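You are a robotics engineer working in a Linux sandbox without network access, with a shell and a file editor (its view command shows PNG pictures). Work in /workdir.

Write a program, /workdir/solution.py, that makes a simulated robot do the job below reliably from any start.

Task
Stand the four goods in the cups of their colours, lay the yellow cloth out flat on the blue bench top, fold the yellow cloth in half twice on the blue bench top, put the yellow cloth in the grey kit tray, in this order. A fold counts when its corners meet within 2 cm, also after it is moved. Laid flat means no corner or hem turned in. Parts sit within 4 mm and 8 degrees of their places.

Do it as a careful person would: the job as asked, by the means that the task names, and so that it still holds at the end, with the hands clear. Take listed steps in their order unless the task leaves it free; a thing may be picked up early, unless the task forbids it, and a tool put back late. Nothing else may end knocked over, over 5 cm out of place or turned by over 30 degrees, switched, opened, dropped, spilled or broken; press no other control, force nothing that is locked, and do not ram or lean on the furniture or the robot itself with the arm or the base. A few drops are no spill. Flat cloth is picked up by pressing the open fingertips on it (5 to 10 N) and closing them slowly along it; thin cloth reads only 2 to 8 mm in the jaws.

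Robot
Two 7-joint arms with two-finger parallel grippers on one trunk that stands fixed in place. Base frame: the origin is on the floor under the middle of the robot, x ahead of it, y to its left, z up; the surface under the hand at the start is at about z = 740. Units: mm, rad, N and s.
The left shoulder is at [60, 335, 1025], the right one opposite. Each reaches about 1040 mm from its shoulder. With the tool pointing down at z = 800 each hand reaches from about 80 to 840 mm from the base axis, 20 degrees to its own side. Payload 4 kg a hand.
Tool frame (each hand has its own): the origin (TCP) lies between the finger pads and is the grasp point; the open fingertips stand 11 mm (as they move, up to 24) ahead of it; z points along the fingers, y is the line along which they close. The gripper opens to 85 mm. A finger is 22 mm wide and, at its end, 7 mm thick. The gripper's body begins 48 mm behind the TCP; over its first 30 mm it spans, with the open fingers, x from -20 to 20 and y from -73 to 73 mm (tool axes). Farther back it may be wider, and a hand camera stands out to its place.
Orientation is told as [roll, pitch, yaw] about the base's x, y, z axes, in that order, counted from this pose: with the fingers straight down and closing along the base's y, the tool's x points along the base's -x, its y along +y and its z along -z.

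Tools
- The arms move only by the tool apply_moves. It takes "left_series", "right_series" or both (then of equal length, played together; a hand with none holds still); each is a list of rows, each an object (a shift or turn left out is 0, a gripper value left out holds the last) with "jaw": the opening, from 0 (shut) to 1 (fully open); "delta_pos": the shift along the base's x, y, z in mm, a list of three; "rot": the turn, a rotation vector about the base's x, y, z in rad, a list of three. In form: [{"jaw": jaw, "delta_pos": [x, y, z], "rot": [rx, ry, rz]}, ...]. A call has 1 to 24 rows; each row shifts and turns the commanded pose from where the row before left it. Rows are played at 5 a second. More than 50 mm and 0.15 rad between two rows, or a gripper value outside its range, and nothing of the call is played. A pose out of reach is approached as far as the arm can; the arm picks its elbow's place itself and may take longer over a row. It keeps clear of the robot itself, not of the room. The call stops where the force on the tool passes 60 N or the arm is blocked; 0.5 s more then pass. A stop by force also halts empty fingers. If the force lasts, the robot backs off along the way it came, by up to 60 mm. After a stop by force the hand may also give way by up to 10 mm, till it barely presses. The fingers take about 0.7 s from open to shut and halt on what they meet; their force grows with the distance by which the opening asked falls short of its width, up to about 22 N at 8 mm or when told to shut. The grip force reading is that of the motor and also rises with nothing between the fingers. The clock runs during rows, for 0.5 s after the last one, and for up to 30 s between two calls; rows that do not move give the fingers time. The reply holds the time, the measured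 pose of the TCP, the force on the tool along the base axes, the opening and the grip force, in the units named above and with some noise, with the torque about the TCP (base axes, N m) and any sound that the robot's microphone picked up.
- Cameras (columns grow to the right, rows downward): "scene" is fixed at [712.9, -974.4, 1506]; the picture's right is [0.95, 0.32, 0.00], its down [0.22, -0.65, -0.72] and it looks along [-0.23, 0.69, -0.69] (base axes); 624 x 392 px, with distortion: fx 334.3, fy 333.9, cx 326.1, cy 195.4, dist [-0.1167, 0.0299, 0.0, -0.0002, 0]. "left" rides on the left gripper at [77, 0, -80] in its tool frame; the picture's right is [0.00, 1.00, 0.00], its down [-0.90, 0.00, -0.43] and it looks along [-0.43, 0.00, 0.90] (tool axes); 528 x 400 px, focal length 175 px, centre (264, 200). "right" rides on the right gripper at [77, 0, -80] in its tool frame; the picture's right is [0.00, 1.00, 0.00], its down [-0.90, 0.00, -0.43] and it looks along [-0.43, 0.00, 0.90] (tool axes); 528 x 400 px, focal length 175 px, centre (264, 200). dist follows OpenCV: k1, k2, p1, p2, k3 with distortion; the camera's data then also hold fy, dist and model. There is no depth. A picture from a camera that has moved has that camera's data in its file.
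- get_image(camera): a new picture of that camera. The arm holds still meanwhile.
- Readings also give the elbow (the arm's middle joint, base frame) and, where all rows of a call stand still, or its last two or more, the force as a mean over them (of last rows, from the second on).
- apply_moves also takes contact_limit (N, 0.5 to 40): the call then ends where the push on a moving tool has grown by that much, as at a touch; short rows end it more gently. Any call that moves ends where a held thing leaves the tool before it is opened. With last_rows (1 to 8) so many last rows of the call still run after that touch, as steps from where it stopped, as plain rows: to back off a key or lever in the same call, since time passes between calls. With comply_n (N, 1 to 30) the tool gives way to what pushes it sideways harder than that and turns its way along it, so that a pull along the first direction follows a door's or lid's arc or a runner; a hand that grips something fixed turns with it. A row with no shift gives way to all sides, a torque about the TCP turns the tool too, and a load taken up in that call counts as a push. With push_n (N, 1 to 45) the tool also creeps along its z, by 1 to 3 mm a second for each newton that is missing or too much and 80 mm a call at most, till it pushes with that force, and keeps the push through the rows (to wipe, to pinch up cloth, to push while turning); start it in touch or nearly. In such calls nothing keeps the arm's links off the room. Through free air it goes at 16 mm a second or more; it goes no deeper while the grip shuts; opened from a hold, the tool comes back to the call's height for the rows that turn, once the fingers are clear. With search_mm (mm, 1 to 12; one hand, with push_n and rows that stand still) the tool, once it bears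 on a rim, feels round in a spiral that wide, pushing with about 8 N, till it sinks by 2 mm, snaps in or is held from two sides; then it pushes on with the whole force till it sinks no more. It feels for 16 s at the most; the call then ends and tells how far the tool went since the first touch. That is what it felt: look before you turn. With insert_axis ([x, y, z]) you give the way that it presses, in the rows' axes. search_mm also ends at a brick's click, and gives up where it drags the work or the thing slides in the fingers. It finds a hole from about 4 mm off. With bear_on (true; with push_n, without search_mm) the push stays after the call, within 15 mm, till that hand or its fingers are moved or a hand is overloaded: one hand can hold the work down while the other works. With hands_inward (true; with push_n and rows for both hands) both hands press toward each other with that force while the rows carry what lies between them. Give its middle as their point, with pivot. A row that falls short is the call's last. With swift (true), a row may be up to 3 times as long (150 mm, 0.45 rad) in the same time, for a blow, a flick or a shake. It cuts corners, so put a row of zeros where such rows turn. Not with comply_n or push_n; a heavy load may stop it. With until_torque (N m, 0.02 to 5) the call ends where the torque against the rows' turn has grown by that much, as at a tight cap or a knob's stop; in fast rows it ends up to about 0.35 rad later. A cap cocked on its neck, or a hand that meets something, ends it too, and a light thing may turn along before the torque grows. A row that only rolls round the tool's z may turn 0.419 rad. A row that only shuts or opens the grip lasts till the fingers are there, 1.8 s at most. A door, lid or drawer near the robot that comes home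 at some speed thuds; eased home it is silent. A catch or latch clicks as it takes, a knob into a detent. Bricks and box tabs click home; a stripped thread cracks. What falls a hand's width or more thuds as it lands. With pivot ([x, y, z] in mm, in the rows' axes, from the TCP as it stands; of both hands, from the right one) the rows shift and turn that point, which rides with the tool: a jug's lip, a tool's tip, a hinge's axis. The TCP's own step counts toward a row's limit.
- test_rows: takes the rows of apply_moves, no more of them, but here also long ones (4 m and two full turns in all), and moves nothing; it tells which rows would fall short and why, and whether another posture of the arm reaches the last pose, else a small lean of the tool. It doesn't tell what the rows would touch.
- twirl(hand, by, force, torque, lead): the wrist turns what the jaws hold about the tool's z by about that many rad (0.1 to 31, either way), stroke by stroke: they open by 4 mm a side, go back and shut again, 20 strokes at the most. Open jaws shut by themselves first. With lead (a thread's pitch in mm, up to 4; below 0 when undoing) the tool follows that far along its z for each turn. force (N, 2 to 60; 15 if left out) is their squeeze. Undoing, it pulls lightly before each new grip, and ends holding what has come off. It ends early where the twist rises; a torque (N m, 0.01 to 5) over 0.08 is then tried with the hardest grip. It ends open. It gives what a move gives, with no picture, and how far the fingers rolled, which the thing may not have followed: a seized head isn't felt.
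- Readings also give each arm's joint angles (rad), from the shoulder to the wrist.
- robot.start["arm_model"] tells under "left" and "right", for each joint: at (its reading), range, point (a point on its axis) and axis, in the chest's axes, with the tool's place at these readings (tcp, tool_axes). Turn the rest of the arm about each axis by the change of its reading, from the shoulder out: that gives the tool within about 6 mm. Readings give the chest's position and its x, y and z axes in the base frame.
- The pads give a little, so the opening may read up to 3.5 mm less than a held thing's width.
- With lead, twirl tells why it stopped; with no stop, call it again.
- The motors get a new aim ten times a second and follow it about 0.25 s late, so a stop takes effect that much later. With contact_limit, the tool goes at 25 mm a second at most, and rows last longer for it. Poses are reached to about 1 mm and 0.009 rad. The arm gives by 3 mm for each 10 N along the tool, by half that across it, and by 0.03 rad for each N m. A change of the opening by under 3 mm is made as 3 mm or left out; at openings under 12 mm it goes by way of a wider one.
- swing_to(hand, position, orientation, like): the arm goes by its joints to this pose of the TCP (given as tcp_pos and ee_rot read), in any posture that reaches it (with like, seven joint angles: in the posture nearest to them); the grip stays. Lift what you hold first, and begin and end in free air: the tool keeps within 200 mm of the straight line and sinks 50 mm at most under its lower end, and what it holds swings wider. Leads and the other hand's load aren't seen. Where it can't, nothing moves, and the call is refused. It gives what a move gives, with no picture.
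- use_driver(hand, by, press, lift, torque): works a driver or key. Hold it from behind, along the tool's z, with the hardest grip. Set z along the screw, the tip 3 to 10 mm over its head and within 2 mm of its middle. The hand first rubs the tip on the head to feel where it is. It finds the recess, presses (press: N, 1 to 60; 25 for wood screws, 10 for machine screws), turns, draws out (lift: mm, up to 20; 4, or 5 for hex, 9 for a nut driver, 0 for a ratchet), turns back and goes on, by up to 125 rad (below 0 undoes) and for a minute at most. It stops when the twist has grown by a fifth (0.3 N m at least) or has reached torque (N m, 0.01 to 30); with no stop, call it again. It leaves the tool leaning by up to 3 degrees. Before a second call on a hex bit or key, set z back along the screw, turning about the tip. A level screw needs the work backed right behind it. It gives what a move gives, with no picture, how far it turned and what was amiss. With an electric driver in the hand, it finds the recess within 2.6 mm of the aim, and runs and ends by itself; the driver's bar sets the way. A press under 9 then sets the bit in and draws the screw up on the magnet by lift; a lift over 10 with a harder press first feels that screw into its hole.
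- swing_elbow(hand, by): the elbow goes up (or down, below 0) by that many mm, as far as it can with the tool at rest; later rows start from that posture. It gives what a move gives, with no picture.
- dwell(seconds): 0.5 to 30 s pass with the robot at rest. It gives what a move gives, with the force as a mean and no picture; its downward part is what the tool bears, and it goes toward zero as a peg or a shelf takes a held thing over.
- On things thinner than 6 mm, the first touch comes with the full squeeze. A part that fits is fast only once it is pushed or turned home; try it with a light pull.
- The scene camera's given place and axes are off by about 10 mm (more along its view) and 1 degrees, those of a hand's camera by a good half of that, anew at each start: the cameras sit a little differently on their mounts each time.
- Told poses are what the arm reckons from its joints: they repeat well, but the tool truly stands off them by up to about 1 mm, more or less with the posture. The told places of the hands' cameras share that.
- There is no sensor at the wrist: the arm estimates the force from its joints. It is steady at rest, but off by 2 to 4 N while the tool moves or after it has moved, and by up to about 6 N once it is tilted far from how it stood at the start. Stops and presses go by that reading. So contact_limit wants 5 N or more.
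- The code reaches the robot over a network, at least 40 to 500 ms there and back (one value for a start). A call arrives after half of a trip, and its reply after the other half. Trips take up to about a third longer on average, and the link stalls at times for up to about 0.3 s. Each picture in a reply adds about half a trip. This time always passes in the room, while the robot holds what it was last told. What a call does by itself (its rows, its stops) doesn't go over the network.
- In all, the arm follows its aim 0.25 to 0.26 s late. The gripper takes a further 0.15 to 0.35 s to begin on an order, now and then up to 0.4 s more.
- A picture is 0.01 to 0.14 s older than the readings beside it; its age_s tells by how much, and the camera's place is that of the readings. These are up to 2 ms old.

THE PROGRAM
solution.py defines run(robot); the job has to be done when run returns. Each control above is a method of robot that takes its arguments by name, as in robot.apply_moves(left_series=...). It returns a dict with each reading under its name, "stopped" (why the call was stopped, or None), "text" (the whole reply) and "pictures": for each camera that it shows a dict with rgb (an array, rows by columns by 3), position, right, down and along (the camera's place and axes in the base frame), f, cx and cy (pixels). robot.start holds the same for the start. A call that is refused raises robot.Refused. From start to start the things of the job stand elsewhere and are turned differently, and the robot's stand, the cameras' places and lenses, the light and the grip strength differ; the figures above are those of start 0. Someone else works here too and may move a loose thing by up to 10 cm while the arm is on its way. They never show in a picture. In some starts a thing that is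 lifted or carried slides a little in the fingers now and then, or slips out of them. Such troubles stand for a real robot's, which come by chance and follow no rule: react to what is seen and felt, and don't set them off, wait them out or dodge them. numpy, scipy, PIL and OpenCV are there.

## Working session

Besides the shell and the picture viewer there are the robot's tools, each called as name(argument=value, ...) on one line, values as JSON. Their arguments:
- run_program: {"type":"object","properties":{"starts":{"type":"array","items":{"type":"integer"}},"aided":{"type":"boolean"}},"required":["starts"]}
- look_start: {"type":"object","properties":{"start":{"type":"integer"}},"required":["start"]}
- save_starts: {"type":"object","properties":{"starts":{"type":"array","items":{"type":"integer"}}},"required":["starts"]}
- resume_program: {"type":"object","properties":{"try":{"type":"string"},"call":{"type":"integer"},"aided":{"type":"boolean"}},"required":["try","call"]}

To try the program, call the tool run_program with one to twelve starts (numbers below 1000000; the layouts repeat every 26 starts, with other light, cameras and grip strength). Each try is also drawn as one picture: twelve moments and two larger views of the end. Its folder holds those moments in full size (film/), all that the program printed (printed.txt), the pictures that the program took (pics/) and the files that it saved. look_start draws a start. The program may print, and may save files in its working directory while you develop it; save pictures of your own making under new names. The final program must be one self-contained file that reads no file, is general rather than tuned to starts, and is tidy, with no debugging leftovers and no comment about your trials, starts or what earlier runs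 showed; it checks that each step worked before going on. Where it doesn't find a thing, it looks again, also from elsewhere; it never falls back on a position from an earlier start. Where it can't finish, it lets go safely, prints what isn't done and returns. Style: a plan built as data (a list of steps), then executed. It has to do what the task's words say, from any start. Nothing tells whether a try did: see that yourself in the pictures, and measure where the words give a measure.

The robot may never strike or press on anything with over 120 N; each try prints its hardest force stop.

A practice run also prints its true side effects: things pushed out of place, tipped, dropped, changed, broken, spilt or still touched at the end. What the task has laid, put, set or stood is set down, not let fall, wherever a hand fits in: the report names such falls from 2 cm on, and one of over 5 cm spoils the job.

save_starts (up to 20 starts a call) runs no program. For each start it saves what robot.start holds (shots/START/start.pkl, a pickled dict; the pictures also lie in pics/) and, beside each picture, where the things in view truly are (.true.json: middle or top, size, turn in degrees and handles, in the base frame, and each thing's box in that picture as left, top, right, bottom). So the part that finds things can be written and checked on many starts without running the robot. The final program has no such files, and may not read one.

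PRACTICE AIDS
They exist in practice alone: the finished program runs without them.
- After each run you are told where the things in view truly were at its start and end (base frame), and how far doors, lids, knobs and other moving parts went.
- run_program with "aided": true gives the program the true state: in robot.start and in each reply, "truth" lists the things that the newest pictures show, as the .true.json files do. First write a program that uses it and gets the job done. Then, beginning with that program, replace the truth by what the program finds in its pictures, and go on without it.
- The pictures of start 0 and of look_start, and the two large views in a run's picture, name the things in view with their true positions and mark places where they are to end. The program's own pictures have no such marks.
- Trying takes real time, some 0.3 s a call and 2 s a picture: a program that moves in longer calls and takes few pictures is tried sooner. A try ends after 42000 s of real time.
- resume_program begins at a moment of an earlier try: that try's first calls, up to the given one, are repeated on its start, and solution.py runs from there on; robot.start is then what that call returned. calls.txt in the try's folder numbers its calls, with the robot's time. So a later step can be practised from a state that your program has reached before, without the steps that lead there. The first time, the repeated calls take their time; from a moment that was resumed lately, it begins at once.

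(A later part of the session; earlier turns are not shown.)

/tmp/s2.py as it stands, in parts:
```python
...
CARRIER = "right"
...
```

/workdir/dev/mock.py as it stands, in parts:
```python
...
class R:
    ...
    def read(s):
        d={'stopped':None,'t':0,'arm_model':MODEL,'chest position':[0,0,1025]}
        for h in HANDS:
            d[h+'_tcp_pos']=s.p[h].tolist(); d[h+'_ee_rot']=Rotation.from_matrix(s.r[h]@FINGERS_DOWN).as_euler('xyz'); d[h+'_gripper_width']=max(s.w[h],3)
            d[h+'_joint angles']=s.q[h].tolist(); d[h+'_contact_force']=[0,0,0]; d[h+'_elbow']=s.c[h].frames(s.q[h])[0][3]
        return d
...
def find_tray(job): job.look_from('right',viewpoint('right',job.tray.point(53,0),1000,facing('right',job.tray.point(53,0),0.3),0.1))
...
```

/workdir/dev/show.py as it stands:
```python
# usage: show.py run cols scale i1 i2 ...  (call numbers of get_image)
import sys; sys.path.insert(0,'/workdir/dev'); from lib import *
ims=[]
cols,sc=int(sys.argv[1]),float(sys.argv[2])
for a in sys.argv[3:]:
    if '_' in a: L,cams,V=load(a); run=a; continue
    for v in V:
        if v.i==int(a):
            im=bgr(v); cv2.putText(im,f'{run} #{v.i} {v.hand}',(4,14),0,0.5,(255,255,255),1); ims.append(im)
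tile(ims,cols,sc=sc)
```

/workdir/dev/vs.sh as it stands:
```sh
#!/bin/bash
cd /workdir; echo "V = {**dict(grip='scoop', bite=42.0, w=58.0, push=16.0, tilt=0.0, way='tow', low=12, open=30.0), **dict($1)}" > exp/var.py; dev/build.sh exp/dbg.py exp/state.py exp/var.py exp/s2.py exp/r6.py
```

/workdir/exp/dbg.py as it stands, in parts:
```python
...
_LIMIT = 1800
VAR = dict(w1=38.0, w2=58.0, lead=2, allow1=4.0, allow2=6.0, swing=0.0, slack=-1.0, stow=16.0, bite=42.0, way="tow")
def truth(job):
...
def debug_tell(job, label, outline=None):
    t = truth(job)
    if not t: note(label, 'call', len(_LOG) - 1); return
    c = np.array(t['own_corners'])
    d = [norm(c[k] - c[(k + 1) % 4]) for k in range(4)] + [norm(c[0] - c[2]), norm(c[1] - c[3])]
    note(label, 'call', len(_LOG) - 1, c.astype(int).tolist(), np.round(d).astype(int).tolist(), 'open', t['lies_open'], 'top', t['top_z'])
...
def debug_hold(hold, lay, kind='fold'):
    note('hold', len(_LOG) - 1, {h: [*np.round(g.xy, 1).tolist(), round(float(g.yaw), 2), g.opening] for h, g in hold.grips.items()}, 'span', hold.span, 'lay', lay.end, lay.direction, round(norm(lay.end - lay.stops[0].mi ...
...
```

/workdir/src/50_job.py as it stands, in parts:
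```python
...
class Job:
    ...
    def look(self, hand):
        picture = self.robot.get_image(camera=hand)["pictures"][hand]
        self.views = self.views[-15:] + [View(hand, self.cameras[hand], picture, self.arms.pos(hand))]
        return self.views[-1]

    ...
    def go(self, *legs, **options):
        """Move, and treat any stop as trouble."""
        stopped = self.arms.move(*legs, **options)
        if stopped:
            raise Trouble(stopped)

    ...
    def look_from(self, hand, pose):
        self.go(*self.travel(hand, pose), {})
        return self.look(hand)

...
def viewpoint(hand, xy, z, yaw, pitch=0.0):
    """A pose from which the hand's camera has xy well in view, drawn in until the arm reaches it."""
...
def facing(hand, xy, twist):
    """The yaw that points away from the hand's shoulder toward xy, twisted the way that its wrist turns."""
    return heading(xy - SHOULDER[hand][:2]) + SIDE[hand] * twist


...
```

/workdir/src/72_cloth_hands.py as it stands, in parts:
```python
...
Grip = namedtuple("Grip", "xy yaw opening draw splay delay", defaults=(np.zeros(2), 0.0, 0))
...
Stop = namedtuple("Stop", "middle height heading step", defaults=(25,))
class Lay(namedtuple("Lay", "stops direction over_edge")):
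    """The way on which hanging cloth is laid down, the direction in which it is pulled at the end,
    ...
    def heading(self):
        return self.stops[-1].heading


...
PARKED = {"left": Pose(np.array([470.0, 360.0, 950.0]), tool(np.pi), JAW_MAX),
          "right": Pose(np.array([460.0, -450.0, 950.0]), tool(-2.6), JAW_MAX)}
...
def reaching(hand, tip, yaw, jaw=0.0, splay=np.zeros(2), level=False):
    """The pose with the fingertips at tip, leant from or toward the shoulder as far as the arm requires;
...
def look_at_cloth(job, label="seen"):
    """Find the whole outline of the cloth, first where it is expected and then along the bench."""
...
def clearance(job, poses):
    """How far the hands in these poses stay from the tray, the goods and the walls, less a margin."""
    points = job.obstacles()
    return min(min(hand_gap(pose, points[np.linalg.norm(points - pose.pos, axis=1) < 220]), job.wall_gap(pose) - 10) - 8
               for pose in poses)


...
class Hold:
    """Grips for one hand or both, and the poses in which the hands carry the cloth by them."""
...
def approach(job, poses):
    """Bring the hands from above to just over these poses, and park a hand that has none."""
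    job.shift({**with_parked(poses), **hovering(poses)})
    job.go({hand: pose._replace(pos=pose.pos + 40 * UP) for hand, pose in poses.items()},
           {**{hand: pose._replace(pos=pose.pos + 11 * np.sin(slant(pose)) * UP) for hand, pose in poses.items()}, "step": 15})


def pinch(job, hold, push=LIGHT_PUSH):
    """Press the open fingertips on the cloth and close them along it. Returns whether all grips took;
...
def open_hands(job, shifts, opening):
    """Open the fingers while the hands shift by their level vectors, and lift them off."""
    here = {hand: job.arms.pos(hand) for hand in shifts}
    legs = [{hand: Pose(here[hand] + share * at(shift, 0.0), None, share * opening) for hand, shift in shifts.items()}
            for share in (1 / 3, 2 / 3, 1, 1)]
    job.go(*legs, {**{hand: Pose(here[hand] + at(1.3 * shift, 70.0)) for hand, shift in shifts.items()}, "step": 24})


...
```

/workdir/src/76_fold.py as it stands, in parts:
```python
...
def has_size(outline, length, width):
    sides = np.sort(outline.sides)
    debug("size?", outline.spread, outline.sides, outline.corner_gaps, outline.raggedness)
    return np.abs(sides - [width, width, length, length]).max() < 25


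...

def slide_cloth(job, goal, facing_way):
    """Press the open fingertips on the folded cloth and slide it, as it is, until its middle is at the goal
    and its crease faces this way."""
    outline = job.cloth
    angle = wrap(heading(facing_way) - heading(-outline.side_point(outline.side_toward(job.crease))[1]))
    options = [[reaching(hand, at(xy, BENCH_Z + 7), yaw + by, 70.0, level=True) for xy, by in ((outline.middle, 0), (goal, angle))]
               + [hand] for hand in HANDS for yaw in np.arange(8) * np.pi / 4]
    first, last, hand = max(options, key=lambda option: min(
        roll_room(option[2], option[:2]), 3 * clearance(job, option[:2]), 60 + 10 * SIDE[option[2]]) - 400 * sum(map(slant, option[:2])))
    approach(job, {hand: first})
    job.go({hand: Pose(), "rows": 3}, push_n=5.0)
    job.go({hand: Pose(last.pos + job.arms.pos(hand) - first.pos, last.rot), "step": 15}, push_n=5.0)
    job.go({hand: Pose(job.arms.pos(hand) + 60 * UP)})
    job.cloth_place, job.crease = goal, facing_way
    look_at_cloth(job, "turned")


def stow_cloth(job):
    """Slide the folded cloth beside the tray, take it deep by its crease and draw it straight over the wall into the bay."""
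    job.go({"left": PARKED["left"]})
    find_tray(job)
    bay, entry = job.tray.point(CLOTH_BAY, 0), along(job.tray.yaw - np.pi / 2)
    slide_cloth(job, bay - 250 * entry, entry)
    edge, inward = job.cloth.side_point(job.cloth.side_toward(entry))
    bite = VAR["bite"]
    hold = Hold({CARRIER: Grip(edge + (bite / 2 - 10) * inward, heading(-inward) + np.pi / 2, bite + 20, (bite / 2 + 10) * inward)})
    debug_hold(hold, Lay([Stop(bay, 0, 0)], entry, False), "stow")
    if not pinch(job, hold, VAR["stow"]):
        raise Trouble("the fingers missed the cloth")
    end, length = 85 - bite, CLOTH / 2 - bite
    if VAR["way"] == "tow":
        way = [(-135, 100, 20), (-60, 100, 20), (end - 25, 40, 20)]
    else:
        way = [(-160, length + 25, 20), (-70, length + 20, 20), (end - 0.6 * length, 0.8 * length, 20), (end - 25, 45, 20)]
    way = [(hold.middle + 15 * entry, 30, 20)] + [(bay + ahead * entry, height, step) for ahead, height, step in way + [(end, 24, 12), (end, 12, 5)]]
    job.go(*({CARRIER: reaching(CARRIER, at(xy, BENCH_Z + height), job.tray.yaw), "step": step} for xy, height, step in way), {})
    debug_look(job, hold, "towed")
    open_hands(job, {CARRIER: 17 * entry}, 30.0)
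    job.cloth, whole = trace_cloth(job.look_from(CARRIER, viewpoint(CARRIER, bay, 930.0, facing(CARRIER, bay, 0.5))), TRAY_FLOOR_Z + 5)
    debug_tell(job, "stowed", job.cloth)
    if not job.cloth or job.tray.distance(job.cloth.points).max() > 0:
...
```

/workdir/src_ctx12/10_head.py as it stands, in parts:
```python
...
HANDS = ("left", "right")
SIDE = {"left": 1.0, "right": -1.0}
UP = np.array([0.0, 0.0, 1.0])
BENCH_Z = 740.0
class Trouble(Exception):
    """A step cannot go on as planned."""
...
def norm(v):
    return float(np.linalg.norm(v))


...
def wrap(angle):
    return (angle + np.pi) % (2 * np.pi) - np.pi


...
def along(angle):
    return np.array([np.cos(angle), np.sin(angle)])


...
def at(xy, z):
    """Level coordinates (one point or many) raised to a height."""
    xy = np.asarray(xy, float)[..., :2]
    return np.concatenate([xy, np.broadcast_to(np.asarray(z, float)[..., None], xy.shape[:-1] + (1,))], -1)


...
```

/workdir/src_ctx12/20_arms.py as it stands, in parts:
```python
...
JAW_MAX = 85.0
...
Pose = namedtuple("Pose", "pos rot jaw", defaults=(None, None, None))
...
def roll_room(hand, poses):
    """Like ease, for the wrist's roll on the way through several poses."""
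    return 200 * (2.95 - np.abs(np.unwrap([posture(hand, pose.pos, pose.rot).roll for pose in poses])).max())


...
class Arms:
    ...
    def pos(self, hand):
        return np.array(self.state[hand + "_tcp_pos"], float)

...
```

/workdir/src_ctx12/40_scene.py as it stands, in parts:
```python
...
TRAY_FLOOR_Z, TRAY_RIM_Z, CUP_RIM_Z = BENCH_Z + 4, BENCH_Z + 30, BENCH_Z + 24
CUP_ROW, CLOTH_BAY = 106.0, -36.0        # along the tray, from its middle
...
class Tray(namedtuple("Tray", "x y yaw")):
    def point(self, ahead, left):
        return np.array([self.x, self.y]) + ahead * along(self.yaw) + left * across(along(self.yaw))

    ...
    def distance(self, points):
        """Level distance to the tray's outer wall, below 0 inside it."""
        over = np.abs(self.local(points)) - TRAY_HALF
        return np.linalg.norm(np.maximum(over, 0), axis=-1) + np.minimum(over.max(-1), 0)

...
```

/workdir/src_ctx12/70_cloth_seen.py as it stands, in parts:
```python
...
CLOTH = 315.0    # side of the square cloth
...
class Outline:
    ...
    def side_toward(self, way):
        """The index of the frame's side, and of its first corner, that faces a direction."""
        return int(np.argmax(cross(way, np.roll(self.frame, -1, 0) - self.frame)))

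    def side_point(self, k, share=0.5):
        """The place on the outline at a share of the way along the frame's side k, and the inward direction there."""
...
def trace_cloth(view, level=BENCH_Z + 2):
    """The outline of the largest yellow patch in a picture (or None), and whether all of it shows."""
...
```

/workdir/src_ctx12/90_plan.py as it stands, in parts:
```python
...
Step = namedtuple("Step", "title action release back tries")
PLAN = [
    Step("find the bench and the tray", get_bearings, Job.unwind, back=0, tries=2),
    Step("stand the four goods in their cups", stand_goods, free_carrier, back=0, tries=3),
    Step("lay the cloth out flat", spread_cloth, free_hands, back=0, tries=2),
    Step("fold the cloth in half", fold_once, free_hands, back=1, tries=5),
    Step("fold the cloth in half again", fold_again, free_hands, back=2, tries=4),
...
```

View /workdir/view/a.png

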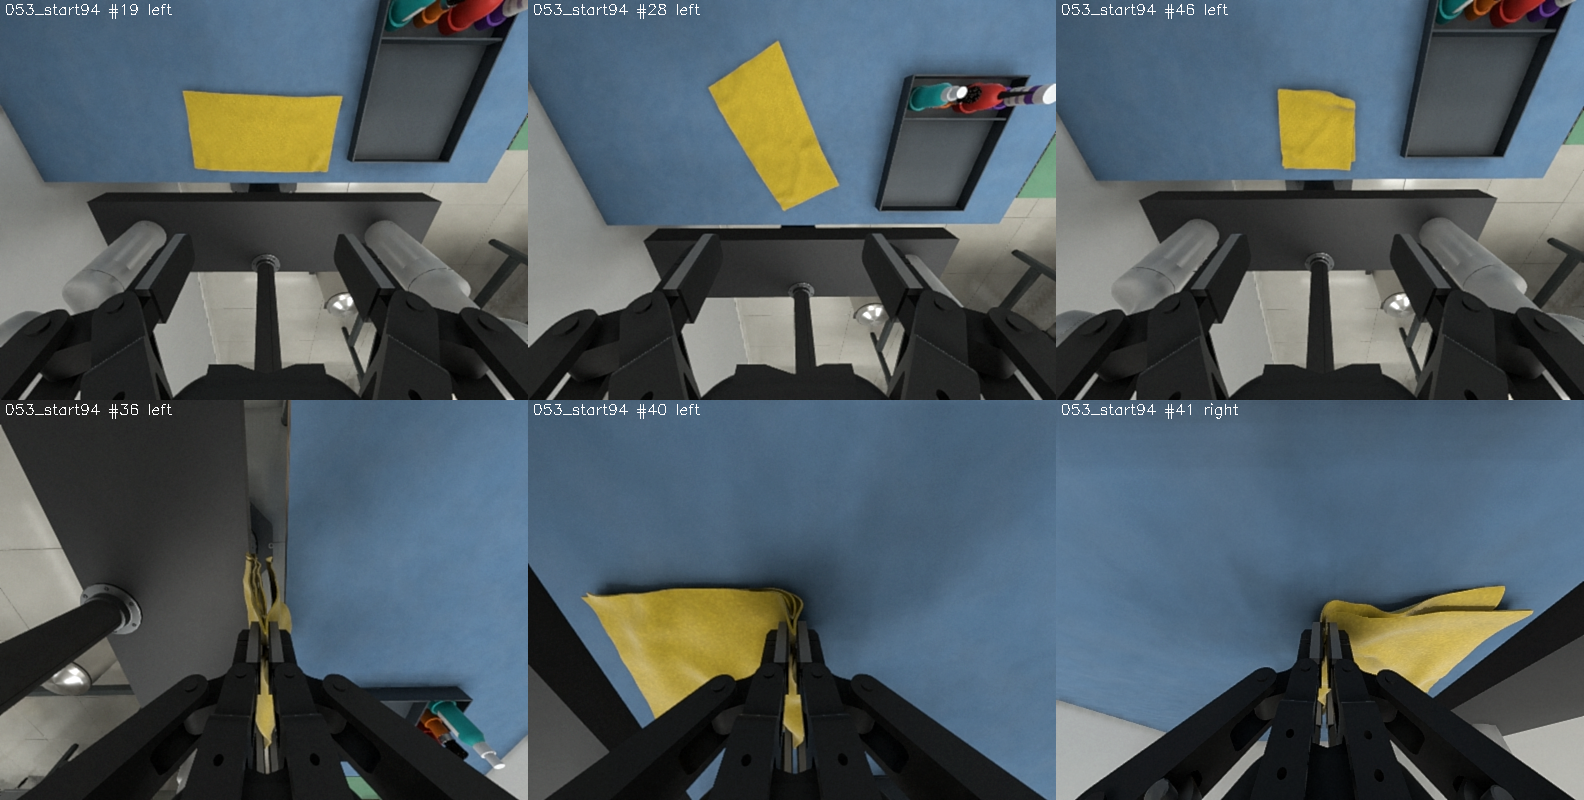

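```bash
cd /workdir && python3 - <<'E'
p='src/76_fold.py'; s=open(p).read()
old=s[s.index("def slide_cloth("):]
new='''def slide_cloth(job, goal, facing_way):
    """Press the open fingertips on the folded cloth, in a line with its crease, and slide it, as it is,
    until its middle is at the goal and its crease faces this way."""
    outline = job.cloth
    angle = wrap(heading(facing_way) - heading(job.crease))
    options = [[reaching(hand, at(xy, BENCH_Z + 7), heading(job.crease) + flip + by, JAW_MAX, level=True)
                for xy, by in ((outline.middle, 0), (goal, angle))] + [hand] for hand in HANDS for flip in (0, np.pi)]
    first, last, hand = max(options, key=lambda option: min(
        roll_room(option[2], option[:2]), 3 * clearance(job, option[:2]), 60 + 10 * SIDE[option[2]]) - 400 * sum(map(slant, option[:2])))
    approach(job, {hand: first})
    job.go({hand: Pose(), "rows": 3}, push_n=5.0)
    job.go({hand: Pose(last.pos + job.arms.pos(hand) - first.pos, last.rot), "step": 15}, push_n=5.0)
    job.go({hand: Pose(job.arms.pos(hand) + 60 * UP)})
    job.cloth_place = goal
    look_at_cloth(job, "turned")
    job.crease = job.cloth.side_point(job.cloth.side_toward(-along(heading(job.crease) + 0.8 * angle)))[1]


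def stow_cloth(job):
    """Slide the folded cloth beside the tray, take it by the ridge along its crease and draw it over the wall into the bay."""
    job.go({"left": PARKED["left"]})
    find_tray(job)
    bay, entry = job.tray.point(CLOTH_BAY, 0), along(job.tray.yaw - np.pi / 2)
    for _ in range(3):
        if job.crease @ entry < 0.99 or norm(job.cloth.middle - bay + 250 * entry) > 25:
            slide_cloth(job, bay - 250 * entry, entry)
    stow_moves(job, bay, entry)


def stow_moves(job, bay, entry):
    tail, ahead = job.cloth.side_point(job.cloth.side_toward(-entry))
    flat, opening = VAR["flat"], VAR["open"]
    hold = Hold({CARRIER: Grip(tail + (flat + opening / 2) * ahead, heading(ahead) + np.pi / 2, opening, -opening / 2 * ahead)})
    debug_hold(hold, Lay([Stop(bay, 0, 0)], entry, False), "stow")
    if not pinch(job, hold, VAR["stow"]):
        raise Trouble("the fingers missed the cloth")
    debug_look(job, hold, "pinched")
    end, high = flat - CLOTH / 4 + 6, VAR["high"]
    way = [(hold.middle + 12 * entry, 18, 15)]
    way += [(bay + ahead * entry, height, step) for ahead, height, step in ((-135, high, 20), (-75, high, 20), (end - 15, 24, 20), (end, 15, 10))]
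    job.go(*({CARRIER: reaching(CARRIER, at(xy, BENCH_Z + height), job.tray.yaw), "step": step} for xy, height, step in way), {})
    debug_look(job, hold, "towed")
    open_hands(job, {CARRIER: 17 * entry}, 30.0)
    job.cloth, whole = trace_cloth(job.look_from(CARRIER, viewpoint(CARRIER, bay, 930.0, facing(CARRIER, bay, 0.5))), TRAY_FLOOR_Z + 5)
    debug_tell(job, "stowed", job.cloth)
    if not job.cloth or job.tray.distance(job.cloth.points).max() > 0:
        raise Trouble("the cloth is not all in the tray")
    job.cloth_place = job.cloth.middle
    if not has_size(job.cloth, CLOTH / 2, CLOTH / 2):
        raise Trouble("the folds have shifted")
'''
s=s.replace(old,new)
open(p,'w').write(s)
p='exp/dbg.py'; s=open(p).read()
s=s.replace('stow=16.0, bite=42.0, way="tow")','stow=7.0, flat=124.0, open=52.0, high=50.0)')
open(p,'w').write(s)
E
cat > exp/r8.py <<'E'
_EXTRA = dict(cloth_place=np.array([323.0, 4.0]), missed_folds=0, crease=np.array([1.0, 0.0]), load=None, upset=set(), overhang=False)
def debug_look(job, hold, label):
    debug_tell(job, label)
    for hand in hold.grips: job.look(hand)
PLAN[:] = [Step('look', look_at_cloth, free_hands, 0, 1)] + [s._replace(tries=1) for s in PLAN[5:6]]
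E
dev/build.sh exp/dbg.py exp/state.py exp/r8.py; grep -n "def find_tray" -A22 src/6*.py | cut -c1-170 | head -40; head -3 runs/053_start94/calls.txt; tail -2 runs/053_start94/calls.txt | cut -c1-200
```

```text
src/60_goods.py:27:def find_tray(job):
src/60_goods.py-28-    """Look at the tray from above and follow it if it has been shifted."""
src/60_goods.py-29-    for z, twist in ((1000.0, 0.3), (930.0, 1.5), (1060.0, 0.9), (950.0, 2.8), (900.0, 0.3)):
src/60_goods.py-30-        middle = job.tray.point(CUP_ROW / 2, 0)
src/60_goods.py-31-        view = job.look_from(CARRIER, viewpoint(CARRIER, middle, z, facing(CARRIER, middle, twist), 0.1))
src/60_goods.py-32-        if see_tray(job, view):
src/60_goods.py-33-            return
src/60_goods.py-34-        set_tray(job, match_tray(view, job.tray) or job.tray)
src/60_goods.py-35-        if see_tray(job, view):
src/60_goods.py-36-            return
src/60_goods.py-37-    raise Trouble("the tray was not found again")
src/60_goods.py-38-
src/60_goods.py-39-
src/60_goods.py-40-def sight_of(job, view, colour):
src/60_goods.py-41-    return Sight(view, GOODS[colour], job.bench, job.tray)
src/60_goods.py-42-
src/60_goods.py-43-
src/60_goods.py-44-def shows_seated(job, view, colour):
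src/60_goods.py-45-    """Whether a picture from the side shows the good upright in its cup: by its body above the rim or,
src/60_goods.py-46-    where little of that shows, by its colour filling the cup's mouth."""
src/60_goods.py-47-    sight, cup = sight_of(job, view, colour), job.tray.cup(colour)
src/60_goods.py-48-    if len(sight.pixels) >= 40:
src/60_goods.py-49-        return sight.left_out(in_cup(job, colour), 2) < 0.1
1 1.2 s apply_moves
2 3.4 s swing_elbow
3 5.6 s swing_elbow
224 458.4 s apply_moves
225 458.7 s get_image
```

resume_program(try="053_start94", call=224, aided=true)

```text
start 94: the program ran to its end; ended at 509 s after 23 calls; force stops 0; side effects: none; picture: runs/054_start94/film.png
truly, at the start (base frame, mm): teal spray bottle middle [603.0, -130.0, 794.0], turned 12.0 degrees; orange keyboard brush middle [453.0, -68.0, 779.0], turned 108.0 degrees; red air blower middle [515.0, -25.0, 796.0], turned 63.0 degrees; purple swab tube middle [290.0, -95.0, 786.0], turned -126.0 degrees; yellow cloth middle [408.0, 183.0, 764.0], its own corners [[361.0, 175.0, 741.0], [419.0, 99.0, 741.0], [348.0, 143.0, 758.0], [491.0, 298.0, 742.0]], 21% lying open; blue bench top top [505.0, -5.0, 740.0], turned -90.0 degrees; grey kit tray top [379.0, -295.0, 744.0], turned -90.0 degrees; grey kit tray middle [415.0, -295.0, 755.0], turned -90.0 degrees
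truly, at the end (base frame, mm): teal spray bottle middle [522.0, -217.0, 798.0], turned 6.0 degrees; orange keyboard brush middle [522.0, -268.0, 783.0], turned 48.0 degrees; red air blower middle [522.0, -321.0, 800.0], turned 41.0 degrees; purple swab tube middle [522.0, -377.0, 790.0], turned -178.0 degrees; yellow cloth middle [378.0, -294.0, 748.0], its own corners [[448.0, -219.0, 751.0], [448.0, -217.0, 745.0], [452.0, -223.0, 756.0], [453.0, -219.0, 756.0]], 25% lying open; blue bench top top [505.0, -5.0, 740.0], turned -90.0 degrees; grey kit tray top [379.0, -295.0, 744.0], turned -90.0 degrees; grey kit tray middle [415.0, -295.0, 755.0], turned -90.0 degrees
```

```bash
cd /workdir && cut -c1-190 runs/054_start94/dbg.txt | grep -v "get_image\|swing_el"; python3 dev/show.py 3 1 054_start94 $(grep get_image runs/054_start94/dbg.txt | cut -d' ' -f1 | tail -6)
```

```text
## state of 052_start94 [0]
1 t459.9 mv3  l[289, 4, 1080] w85.2 F[-1, 0, 1] e281 r[460, -450, 950] w85.2 F[-2, 0, 0] e-356 
## seen call 2 [[247, 72, 743], [253, 71, 741], [252, 84, 750], [245, 81, 748]] [6, 16, 8, 10, 15, 15] open 0.25 top 771.00
## Done: look.
3 t463.1 mv9  l[469, 362, 950] w85.2 F[-1, 2, 0] e364 
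4 t468.0 mv20  r[455, -291, 1000] w85.2 F[-1, -2, 0] e-360 
    tray [ 415.2  -295.79    0.  ] [ 415. -295.    0.]
6 t473.2 mv19  l[320, 3, 902] w85.2 F[0, 0, 1] e222 r[460, -450, 950] w85.2 F[0, 1, 0] e-354 
7 t475.2 mv6  l[318, 5, 759] w85.2 F[0, 2, 1] e147 
8 t476.6 mv3 {'push_n': 5.0} l[319, 5, 755] w85.2 F[0, 3, 2] e144 
9 t479.8 mv11 {'push_n': 5.0} l[380, -45, 754] w85.2 F[-1, 2, 3] e177 
10 t481.0 mv2  l[379, -45, 812] w85.2 F[0, 2, 0] e200 
11 t482.2 mv1  l[380, -45, 850] w85.2 F[-1, 0, 0] e211 r[460, -450, 950] w85.2 F[-1, 1, 0] e-353 
13 t487.4 mv13  l[344, -46, 1080] w85.2 F[0, 0, -1] e211 r[460, -450, 950] w85.2 F[0, 1, 0] e-353 
## turned call 14 [[445, 30, 743], [445, 24, 741], [458, 24, 750], [455, 32, 749]] [6, 16, 9, 12, 16, 15] open 0.26 top 769.00
## hold 14 {'right': [381.1, -117.9, 0.06, 52.0]} span 0.00 lay [ 379.2  -295.82] [ 0. -1.] 0 stow slack 0.00 land
15 t493.1 mv21  l[470, 361, 950] w85.2 F[-2, 1, 0] e320 r[382, -118, 910] w52.4 F[-2, -2, 0] e-299 
16 t495.2 mv6  r[381, -118, 766] w52.4 F[-1, 0, 0] e-248 
17 t498.1 mv7 {'push_n': 7.0} r[380, -92, 767] w3.2 F[-1, -4, 6] e-229 
    pinched [3.2] [743]
## pinched call 17 [[452, 29, 743], [451, 23, 741], [464, 24, 749], [461, 31, 748]] [6, 15, 8, 10, 14, 15] open 0.23 top 769.00
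19 t503.0 mv18  r[378, -347, 777] w3.2 F[0, 0, 0] e-408 
## towed call 19 [[448, -216, 750], [448, -214, 745], [453, -219, 756], [453, -216, 755]] [5, 13, 3, 7, 8, 11] open 0.23 top 778.00
21 t506.5 mv7  r[379, -370, 846] w30.4 F[-1, -1, 0] e-436 
22 t508.7 mv7  r[356, -287, 931] w85.2 F[-2, -1, -1] e-387 
## stowed call 23 [[448, -219, 751], [448, -217, 745], [452, -223, 756], [453, -219, 756]] [6, 13, 4, 7, 8, 12] open 0.25 top 768.00
    size? 0.26 [160.32 158.51 160.5  167.61] [8.33 7.04 5.1  0.77] 5.38
## Done: put the cloth in the tray.
wall 104 cpu 1
```

View /workdir/view/a.png

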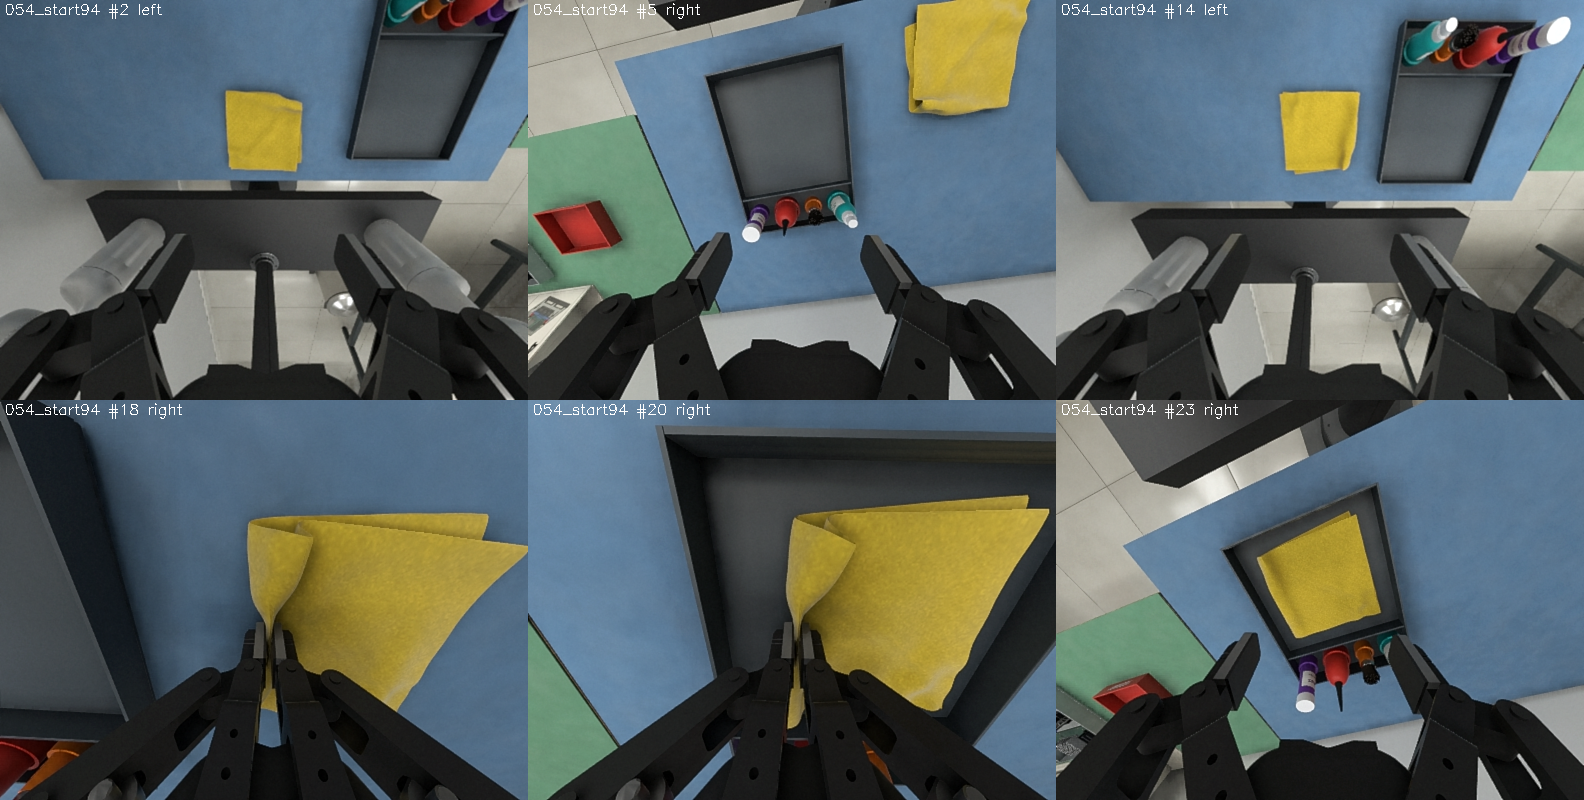

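```bash
cd /workdir; sed -n 1,26p src/60_goods.py; sed -n 44,106p src/60_goods.py; cat src/64_goods_move.py
```

```text
# ---------------------------------------------------------------- keeping track of the tray and the goods

CARRIER = "right"


def in_cup(job, colour):
    return standing(GOODS[colour], job.tray.cup(colour), TRAY_FLOOR_Z)


def set_tray(job, tray):
    """Note where the tray is, along with the goods that stand in it."""
    job.tray = tray
    job.goods.update({colour: in_cup(job, colour) for colour in job.seated})


def see_tray(job, view, held=None):
    """Update the tray's place from a picture. Returns whether the cups were where they were expected."""
    placings = [in_cup(job, colour) for colour in job.seated] + ([held] if held else [])
    hidden = sum(silhouette(view, p._replace(foot=p.foot + UP * max(CUP_RIM_Z - p.foot[2], 0))) for p in placings)
    tray = refit_tray(view, job.tray, hidden)
    debug("tray", tray, job.tray)
    if tray:
        set_tray(job, tray)
    return bool(tray)


def shows_seated(job, view, colour):
    """Whether a picture from the side shows the good upright in its cup: by its body above the rim or,
    where little of that shows, by its colour filling the cup's mouth."""
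    sight, cup = sight_of(job, view, colour), job.tray.cup(colour)
    if len(sight.pixels) >= 40:
        return sight.left_out(in_cup(job, colour), 2) < 0.1
    mouth = cup + CUPS[colour][1] * (0.25 * unit(view.eye[:2] - cup) + np.r_[0.15 * circle(6), 0.35 * circle(12)])
    return sample(view.mask(colour), view.project(at(mouth, CUP_RIM_Z))).mean() > 0.8


def examine(job, colour, place):
    """Look at a good from several sides to tell how it stands or lies."""
    sights = []
    poses = [viewpoint(CARRIER, place, TRAVEL_Z + 15, facing(CARRIER, place, twist)) for twist in (0.2, 1.4, 2.6, 3.8, 4.9)]
    for pose in [pose for pose in poses if job.wall_gap(pose) > 15]:
        sights += filter(None, [sight_of(job, job.look_from(CARRIER, pose), colour)])
        placing = locate_good(sights) if len(sights) >= 3 else None
        if placing:
            debug("examined", placing.foot, placing.axis)
            floor = TRAY_FLOOR_Z if job.tray.distance(placing.foot) < 0 else BENCH_Z
            return standing(placing.good, placing.middle, floor) if placing.upright and placing.foot[2] < floor + 8 else placing
    return None


def find_goods(job, colours, views):
    """Note where these goods are: from the given pictures if they show them standing, else by searching
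    the bench and examining what shows their colour. A good that may have fallen is always examined, since
    it can look upright from its foot's side."""
    job.lost |= set(colours)
    tours = itertools.chain(bench_tour(job), bench_tour(job, 900.0))
    patience = {colour: 2 for colour in colours}
    while views:
        for colour in job.lost & set(colours):
            sights = sorted(filter(None, (sight_of(job, view, colour) for view in views)), key=lambda s: -s.sure.sum())
            placing = next(filter(None, (spot_standing(sight, job.tray) for sight in sights[:2])), None)
            if sights and patience[colour] and (colour in job.upset or not placing):
                patience[colour] -= 1
                placing = examine(job, colour, sights[0].place())
            if placing:
                job.goods[colour] = placing
                job.lost.remove(colour)
                job.upset.discard(colour)
        views = list(itertools.islice(tours, 1)) if job.lost & set(colours) else []


def check_cups(job):
    """Look at the row of cups from the side, note which goods stand in them, and find the others."""
    yaws = job.tray.yaw + np.array([-0.5, -0.15, 0.3, np.pi - 0.5, np.pi, np.pi + 0.5])
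    poses = [Pose(at(job.tray.point(CUP_ROW, 0) - 70 * along(yaw), TRAVEL_Z + 20), tool(yaw), JAW_MAX) for yaw in yaws]
    seated = set()
    for pose in [pose for pose in poses if ease(CARRIER, pose.pos, pose.rot) > 0 and job.wall_gap(pose) > 15][:3]:
        view = job.look_from(CARRIER, pose)
        if not see_tray(job, view):
            find_tray(job)
        seated |= {colour for colour in GOODS if shows_seated(job, view, colour)}
        debug("check", seated)
        if job.seated <= seated:
            break
    job.seated = seated
    job.lost -= seated
    job.upset -= seated
    set_tray(job, job.tray)
    find_goods(job, set(GOODS) - seated, job.views[-3:])
# ---------------------------------------------------------------- standing the goods in their cups

class Load:
    """A good in the fingers."""

    def __init__(self, job, placing):
        self.job, self.good, self.grip, self.gripped = job, placing.good, job.pose(CARRIER), placing
        self.slid = 0.0

    def at(self, pose=None):
        return self.gripped.carried(self.grip, pose or self.job.pose(CARRIER))

    @property
    def held(self):
        return self.job.arms.opening(CARRIER) > girth(self.good)

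    def locate(self, view):
        """Find from a picture how the good has slid in the fingers, down and along the pads.
        Returns by how much it has sunk, and whether it still sits well."""
        placing, here = self.at(), self.job.pose(CARRIER)
        sight = sight_of(self.job, view, self.good.colour)
        if not sight or sight.misfit(placing) < 0.06:
            return 0.0, True
        sideways = unit(np.cross(here.rot[:, 1], UP))
        options = []
        for down, aside in itertools.product(np.arange(0.0, np.clip(placing.foot[2] - BENCH_Z, 1, 60), 2.0), np.arange(-18.0, 19, 6)):
            moved = placing._replace(foot=placing.foot - down * UP + aside * sideways)
            options.append((sight.misfit(moved) + 0.0015 * down + 0.008 * abs(aside), down, aside, moved))
        misfit, down, aside, moved = min(options, key=lambda option: option[0])
        debug("slide", down, aside, sight.misfit(placing), misfit, here.jaw)
        if down <= 6 and not aside:
            return 0.0, misfit < 0.3
        self.gripped = moved.carried(here, self.grip)
        self.slid += down
        return down, misfit < 0.3 and self.slid < 20 and not aside

    def check(self):
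        """Look at the good in the fingers, and raise the hand by as much as it has sunk. Returns the picture."""
        job = self.job
        view = job.look(CARRIER)
        if not self.held:
            raise Trouble("it slipped out of the fingers")
        sunk, sits_well = self.locate(view)
        if sunk:
            job.go({CARRIER: Pose(job.arms.pos(CARRIER) + sunk * UP), "step": 13})
        if not sits_well:
            raise Trouble("it slid in the fingers")
        return view

    def lower(self, floor):
        """Lower the good until it bears on something. Returns how far above the floor it then seems to be."""
        def gap():
            return self.at().cloud()[:, 2].min() - floor

        for _ in range(3):
            before = gap()
            touched = self.job.arms.move({CARRIER: Pose(self.job.arms.pos(CARRIER) - UP * (before + 6 + self.slid)), "step": 5},
                                         contact_limit=6.0)
            if not self.held:
                raise Trouble("it slipped out of the fingers")
            if gap() < 3 or not touched or before - gap() < 1.5:
                break
        return gap()


def take(job, transfer):
    """Close in on the good, checking its place on the way, and grip it. Returns None if it was not there."""
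    placing, pick = transfer.placing, transfer.pick
    good = placing.good
    stations = [above(pick), pick]
    if placing.upright and pick.rot[2, 0] > 0.1:
        # Pitched like this, the camera would look straight down on the good's head and miss its body.
        rot = tool(yaw_of(pick.rot))
        stations.insert(0, drawn_in(CARRIER, above(Pose(pick.pos + 25 * rot[:, 0], rot, pick.jaw))))
    view = job.look_from(CARRIER, stations[0])
    for index in range(len(stations)):
        view = job.look(CARRIER) if index else view
        seen = refit_good(sight_of(job, view, good.colour), placing)
        debug("seen", seen and seen.foot, bare_share(view, placing))
        if seen and norm(seen.middle - placing.middle) < 7 and seen.axis @ placing.axis > 0.99:
            if abs(unit(view.eye - placing.middle) @ placing.axis) < 0.96:
                stations = [station._replace(pos=station.pos + seen.middle - placing.middle) for station in stations]
                placing = seen
        elif seen or bare_share(view, placing) > 0.25:
            job.go(job.rise(CARRIER))
            find_goods(job, [good.colour], [view])
            return None
        goal = stations[min(index + 1, len(stations) - 1)]
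        if norm(goal.pos - job.arms.pos(CARRIER)) > 1.2:
            job.go({CARRIER: Pose(at(goal.pos, max(job.arms.pos(CARRIER)[2], goal.pos[2])), goal.rot)},
                   {CARRIER: goal, "step": 25}, {})
    job.go({CARRIER: Pose(jaw=2 * girth(good) + 6)}, {CARRIER: Pose(jaw=0.0), "rows": 3})
    here = job.pose(CARRIER)
    closing = here.rot[:, 1]
    load = Load(job, Placing(good, placing.foot - closing * (closing @ (placing.foot - here.pos)),
                             unit(placing.axis - closing * (closing @ placing.axis))))
    if not load.held:
        raise Trouble("the fingers missed it")
    return load


def carry(job, load, path):
    """Take the load through the poses of a path. Where it would push the tray if it slid down, it is checked
    at short intervals. Returns the last picture."""
    points, slid = job.obstacles(load.good.colour)[:, :2], load.slid
    risky = [np.linalg.norm(points[:, None] - load.at(pose).cloud()[::5, :2], axis=2).min() < 7 for pose in path]
    part = []
    for index, pose in enumerate(path, 1):
        part.append({CARRIER: pose._replace(pos=pose.pos + (load.slid - slid) * UP)})
        if index == len(path) or risky[index] and len(part) > 1:
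            job.go(*part, {})
            view, part = load.check(), []
    return view


def put_down(job, load, transfer):
    """Carry the load to where the transfer ends and set it down there."""
    view = carry(job, load, carry_path(job, load.at(), transfer))
    if not transfer.into_cup:
        load.lower(BENCH_Z)
        return
    if not see_tray(job, view, load.at()):
        raise Trouble("the cups are not where they were")
    here = job.pose(CARRIER)
    rot = turn(np.cross(load.at().axis, UP)) @ here.rot
    shift = in_cup(job, load.good.colour).point(34.0) - load.at(Pose(here.pos, rot)).foot
    legs = [{CARRIER: Pose(here.pos + at(shift, max(shift[2], 0.0)), rot), "step": 13}]
    carry(job, load, job.arms.trace(legs)[CARRIER][1:])
    gap = load.lower(TRAY_FLOOR_Z)
    debug("gap", gap, job.arms.force(CARRIER))
    if 7 < gap < 30:
        job.arms.move({CARRIER: Pose(), "rows": 3}, push_n=6.0, search_mm=5.0, insert_axis=[0.0, 0.0, -1.0])
        gap = load.at().foot[2] - TRAY_FLOOR_Z
        debug("searched", gap)
    if gap > 15:
        raise Trouble("it does not go into its cup")


def set_aside(job, load):
    """Set a good that is still in the fingers down on the nearest bare place, on the bench or in the tray's bay."""
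    load.locate(job.look(CARRIER))
    here, cloud = job.pose(CARRIER), load.at().cloud()
    points = np.concatenate([job.obstacles(load.good.colour), job.heap])
    high = here.pos + UP * max(TRAY_RIM_Z + 12 - cloud[:, 2].min(), 0.0)
    shifts = np.stack(np.meshgrid(*[np.arange(-150.0, 151, 10)] * 2, [0.0]), -1).reshape(-1, 3)

    def is_free(shift):
        low = here._replace(pos=here.pos + shift - UP * (cloud[:, 2].min() - TRAY_FLOOR_Z), jaw=wide(load.good))
        return (np.linalg.norm(points[:, None, :2] - (cloud[::5] + shift)[:, :2], axis=2).min() > 16
                and job.bench.margins(cloud + shift).min() > 35 and pose_merit(job, low, points) >= 0
                and all(hand_gap(here._replace(pos=high + share * shift), points) > 1 for share in (0.25, 0.5, 0.75)))

    shift = next(filter(is_free, sorted(shifts, key=norm)), np.zeros(3))
    debug("aside", shift)
    if shift.any():
        job.go({CARRIER: Pose(high), "step": 13}, {CARRIER: Pose(high + shift), "step": 13}, {})
    load.lower(TRAY_FLOOR_Z if job.tray.distance(load.at().middle) < 0 else BENCH_Z)


def let_go(job, opening):
    """Open the fingers, gently at first, and lift the hand away."""
    job.go({CARRIER: Pose(jaw=min(job.arms.opening(CARRIER) + 12, opening)), "rows": 3}, {CARRIER: Pose(jaw=opening), "rows": 2})
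    job.go({**job.rise(CARRIER), "step": 30})


def free_carrier(job):
    """Set down a good that is still in the fingers, aside or else where it is, and lift the hand away."""
    load, job.load = job.load, None
    for set_down in (set_aside, lambda *_: load.lower(BENCH_Z)):
        with contextlib.suppress(Trouble):
            if load and load.held:
                set_down(job, load)
            break
    with contextlib.suppress(Trouble):
        let_go(job, wide(load.good) if load else min(job.arms.opening(CARRIER) + 12, JAW_MAX))
    job.unwind()


def move_good(job, transfer):
    """Carry out a transfer; after a mishap, free the hand and look where things are."""
    good = transfer.placing.good
    try:
        job.load = take(job, transfer)
        if job.load:
            debug("held", job.load.at().foot, job.load.grip.jaw)
            put_down(job, job.load, transfer)
            job.goods[good.colour], job.load = job.load.at(), None
            let_go(job, transfer.put.jaw)
            view = job.look(CARRIER)
            if not transfer.into_cup:
                find_goods(job, [good.colour], [view])
            elif shows_seated(job, view, good.colour):
                job.seated.add(good.colour)
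            else:
                raise Trouble("it is not seen in its cup")
    except Trouble as trouble:
        note(f"The {good.name} needs another try: {trouble}.")
        free_carrier(job)
        job.views.clear()
        job.upset.add(good.colour)
        check_cups(job)


def stand_goods(job):
    """Stand every good in its cup, shortest first where the others leave room for it."""
    job.go({"left": job.resting("left")})
    find_goods(job, set(GOODS) - job.seated, job.views[-8:])
    fruitless = 0
    for _ in range(14):
        transfers = []
        waiting = [colour for colour in GOODS if colour not in job.lost | job.seated]
        # A good that lies about may be in the others' way, so it comes first.
        for colour in sorted(waiting, key=lambda colour: job.goods[colour].upright):
            transfers.append(plan_transfer(job, job.goods[colour]))
            if transfers[-1].merit > -80:
                break
        transfer = max(transfers, key=lambda option: option.merit, default=None)
        if transfer and transfer.merit > -145:
            debug("plan", transfer.placing.good.colour, transfer.placing.foot, transfer.placing.axis, transfer.into_cup, transfer.merit, transfer.pick.pos, transfer.pick.rot[:, 2], yaw_of(transfer.pick.rot), yaw_of(transfer.put.rot))
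            move_good(job, transfer)
        else:
            check_cups(job)
            fruitless += 1
            if len(job.seated) == len(GOODS):
                return
            if fruitless > 2:
                break
    raise Trouble("not in its cup: " + ", ".join(GOODS[colour].name for colour in GOODS if colour not in job.seated))
```

```bash
cd /workdir && cat src/45_goods_seen.py; grep -h "not seen in\|slid in" runs/052_start*/dbg.txt | sort | uniq -c
```

```text
# ---------------------------------------------------------------- finding the goods

# Turned shapes as (height, radius): the coloured body, then the head above it, which is light (1) or
# dark (-1). grip: least and greatest height of the TCP above the foot.
Good = namedtuple("Good", "name colour body head tone grip")
GOODS = {good.colour: good for good in (
    Good("keyboard brush", "orange", [(0, 10.2), (2, 11.2), (42, 11.2)], [(42, 11.0), (52, 11.0), (74, 12.0)], -1, (50, 54)),
    Good("swab tube", "purple", [(0, 13.0), (2, 13.5), (78, 13.5)], [(78, 14.5), (92, 14.5)], 1, (54, 62)),
    Good("spray bottle", "teal", [(0, 14.5), (2, 16.6), (68, 16.6), (75, 14.2), (80, 10.5)],
         [(80, 10.0), (93, 10.0), (94, 7.0), (109, 7.0)], 1, (62, 70)),
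    Good("air blower", "red", [(0, 16.0), (8, 19.4), (20, 20.4), (40, 20.4), (52, 18.0), (60, 14.5), (66, 7.4)],
         [(66, 6.0), (112, 1.6)], -1, (48, 70)))}


class Placing(namedtuple("Placing", "good foot axis")):
    """A good in space: the middle of its foot and the direction from there to its top."""

    @property
    def upright(self):
        return self.axis[2] > 0.95

    @property
    def middle(self):
        return self.point(self.good.body[-1][0] / 2)

    def point(self, height):
        return self.foot + np.multiply.outer(height, self.axis)

    def surface(self, profile, count=28):
        heights, radii = np.array(profile, float).T
        first = unit(np.cross(self.axis, UP if abs(self.axis[2]) < 0.7 else [1.0, 0.0, 0.0]))
        ring = circle(count) @ np.array([first, np.cross(self.axis, first)])
        return (self.point(heights)[:, None] + radii[:, None, None] * ring).reshape(-1, 3)

    def cloud(self):
        """Points all over the good."""
        heights, radii = np.array(self.good.body + self.good.head, float).T
        levels = np.linspace(0, heights[-1], int(heights[-1] / 8) + 2)
        return self.surface(list(zip(levels, np.interp(levels, heights, radii))), 12)

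    def carried(self, before, after):
        """Where the good is once the hand that holds it has gone from one pose to another."""
        change = after.rot @ before.rot.T
        return Placing(self.good, after.pos + change @ (self.foot - before.pos), change @ self.axis)


def girth(good):
    return max(radius for _, radius in good.body)


def standing(good, xy, floor=BENCH_Z):
    return Placing(good, at(xy, floor), UP)


def leaning(good, middle, yaw, slope):
    axis = at(along(yaw) * np.cos(slope), np.sin(slope))
    return Placing(good, middle - axis * good.body[-1][0] / 2, axis)


def hull_distance(corners, points):
    """Signed distance in pixels from points to the convex hull of corners, below 0 inside it."""
    hull = corners[cv2.convexHull(corners.astype(np.float32), returnPoints=False)[:, 0]]
    sides = np.roll(hull, -1, 0) - hull
    normals = np.stack([sides[:, 1], -sides[:, 0]], 1) / (np.linalg.norm(sides, axis=1, keepdims=True) + 1e-9)
    return (points @ normals.T - (normals * hull).sum(1)).max(1)


def silhouette(view, placing):
    shape = view.fill(placing.surface(placing.good.body))
    for part in zip(placing.good.head, placing.good.head[1:]):
        shape |= view.fill(placing.surface(part))
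    return shape


def bare_share(view, placing):
    """The share of a placing's silhouette that shows bare bench."""
    core = cv2.erode(silhouette(view, placing), disc(1)) > 0
    return float(view.mask("blue")[core].mean()) if core.any() else 1.0


class Sight:
    """What one picture shows of a good's coloured body, leaving out the cup of the same colour."""

    def __init__(self, view, good, bench, tray):
        self.view, self.good = view, good
        cup = tray.cup(good.colour) + circle(24) * (CUPS[good.colour][1] + 3)
        cup = view.fill(np.array([at(cup, TRAY_FLOOR_Z), at(cup, CUP_RIM_Z)]), 2)
        mask = cv2.morphologyEx(view.mask(good.colour) & ~cup, cv2.MORPH_OPEN, np.ones((3, 3), np.uint8))
        off = bench.margins(view.on_level(np.stack([columns, rows], 1), BENCH_Z + 30)).min(1) < -45
        mask[rows[off], columns[off]] = 0
        if mask.any():
            labels = cv2.connectedComponents(cv2.dilate(mask, disc(16)))[1]
            mask &= labels == np.bincount(labels[mask > 0]).argmax()
        self.mask, self.pixels = mask > 0, np.argwhere(mask)[:, ::-1]
        self.outline, normals = view.outline(mask)
        # Only where the ground shows beyond it is the outline surely the body's own and not a label's.
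        beyond = self.outline + 3.5 * normals
        self.sure = sample(view.mask("blue"), beyond) > 0.5
        if self.sure.sum() < 0.25 * len(beyond):
            self.sure |= sample(view.backdrop & ~cup, beyond) > 0.5

    def __bool__(self):
        return len(self.pixels) >= 25 and len(self.outline) >= 12

    def place(self):
        return self.view.on_level(self.pixels.mean(0), BENCH_Z + 25)

    def errors(self, placing):
        distance = hull_distance(self.view.project(placing.surface(self.good.body)), self.outline)
        return np.where(self.sure | (distance > 0), distance, 0.05 * distance)

    def left_out(self, placing, grow=1):
        """The share of the body's pixels that lie outside a placing."""
        return 1 - self.view.fill(placing.surface(self.good.body), grow)[self.mask].mean()

    def misfit(self, placing):
        return self.left_out(placing) + bare_share(self.view, placing)

    def head_tone(self, placing):
        """How well the picture's brightness at a placing's head suits the good's head."""
        heights = np.linspace(self.good.head[0][0] + 5, self.good.head[-1][0] - 4, 6)
        return self.good.tone * sample(self.view.hsv[..., 2], self.view.project(placing.point(heights))).mean()


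def fit_outlines(sights, build, guess, spread):
    """Fit the placing build(params) to the outlines in one or more pictures."""
    params, spread = np.array(guess, float), np.array(spread, float)
    for scale in (4.0, 0.6):
        params = least_squares(lambda p: np.concatenate([s.errors(build(p)) for s in sights] + [(p - guess) / spread]),
                               params, loss="cauchy", f_scale=scale, x_scale=spread, max_nfev=15).x
    return build(params)


def refit_good(sight, placing):
    """The placing shifted and turned on its level to suit a picture, or None if it does not suit it."""
    def build(params):
        spin = turn(UP * params[2])
        return Placing(placing.good, placing.middle + at(params, 0.0) + spin @ (placing.foot - placing.middle), spin @ placing.axis)

    if not sight:
        return None
    placing = fit_outlines([sight], build, np.zeros(3), [60.0, 60.0, 1.0])
    return placing if sight.misfit(placing) < 0.16 else None


def spot_standing(sight, tray):
    floor = TRAY_FLOOR_Z if tray.distance(sight.place()) < 0 else BENCH_Z
    return refit_good(sight, standing(sight.good, sight.place(), floor))


def locate_good(sights):
    """The good in any attitude, from pictures taken from several sides; or None."""
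    good, first = sights[0].good, max(sights, key=lambda sight: len(sight.pixels))
    rays = [unit(at(sight.place(), BENCH_Z + 25) - sight.view.eye) for sight in sights]
    planes = [np.eye(3) - np.outer(ray, ray) for ray in rays]
    middle = np.linalg.solve(sum(planes), sum(plane @ sight.view.eye for plane, sight in zip(planes, sights)))
    middle[2] = np.clip(middle[2], BENCH_Z + girth(good), BENCH_Z + 70)
    yaw = heading(np.linalg.eigh(np.cov(first.view.on_level(first.pixels, middle[2]).T))[1][:, 1])
    options = []
    for way, slope in ((0.0, 0.0), (np.pi, 0.0), (0.0, 0.7), (np.pi, 0.7), (0.0, np.pi / 2)):
        placing = fit_outlines(sights, lambda p: leaning(good, p[:3], *p[3:]), np.r_[middle, yaw + way, slope],
                               [30.0, 30.0, 15.0, 0.7, 0.3])
        misfit = np.mean([sight.misfit(placing) for sight in sights])
        spread = np.mean(np.concatenate([np.minimum(np.abs(sight.errors(placing)), 3.0)[sight.sure] for sight in sights] + [[0.0]]))
        options.append((misfit + 0.05 * spread - 0.4 * np.mean([sight.head_tone(placing) for sight in sights]), misfit, placing))
    _, misfit, placing = min(options, key=lambda option: option[0])
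    return placing if misfit < 0.25 else None
      3 ## The keyboard brush needs another try: it is not seen in its cup.
      1 ## The keyboard brush needs another try: it slid in the fingers.
      4 ## The spray bottle needs another try: it is not seen in its cup.
      1 ## The spray bottle needs another try: it slid in the fingers.
      7 ## The swab tube needs another try: it is not seen in its cup.
      1 ## The swab tube needs another try: it slid in the fingers.
```

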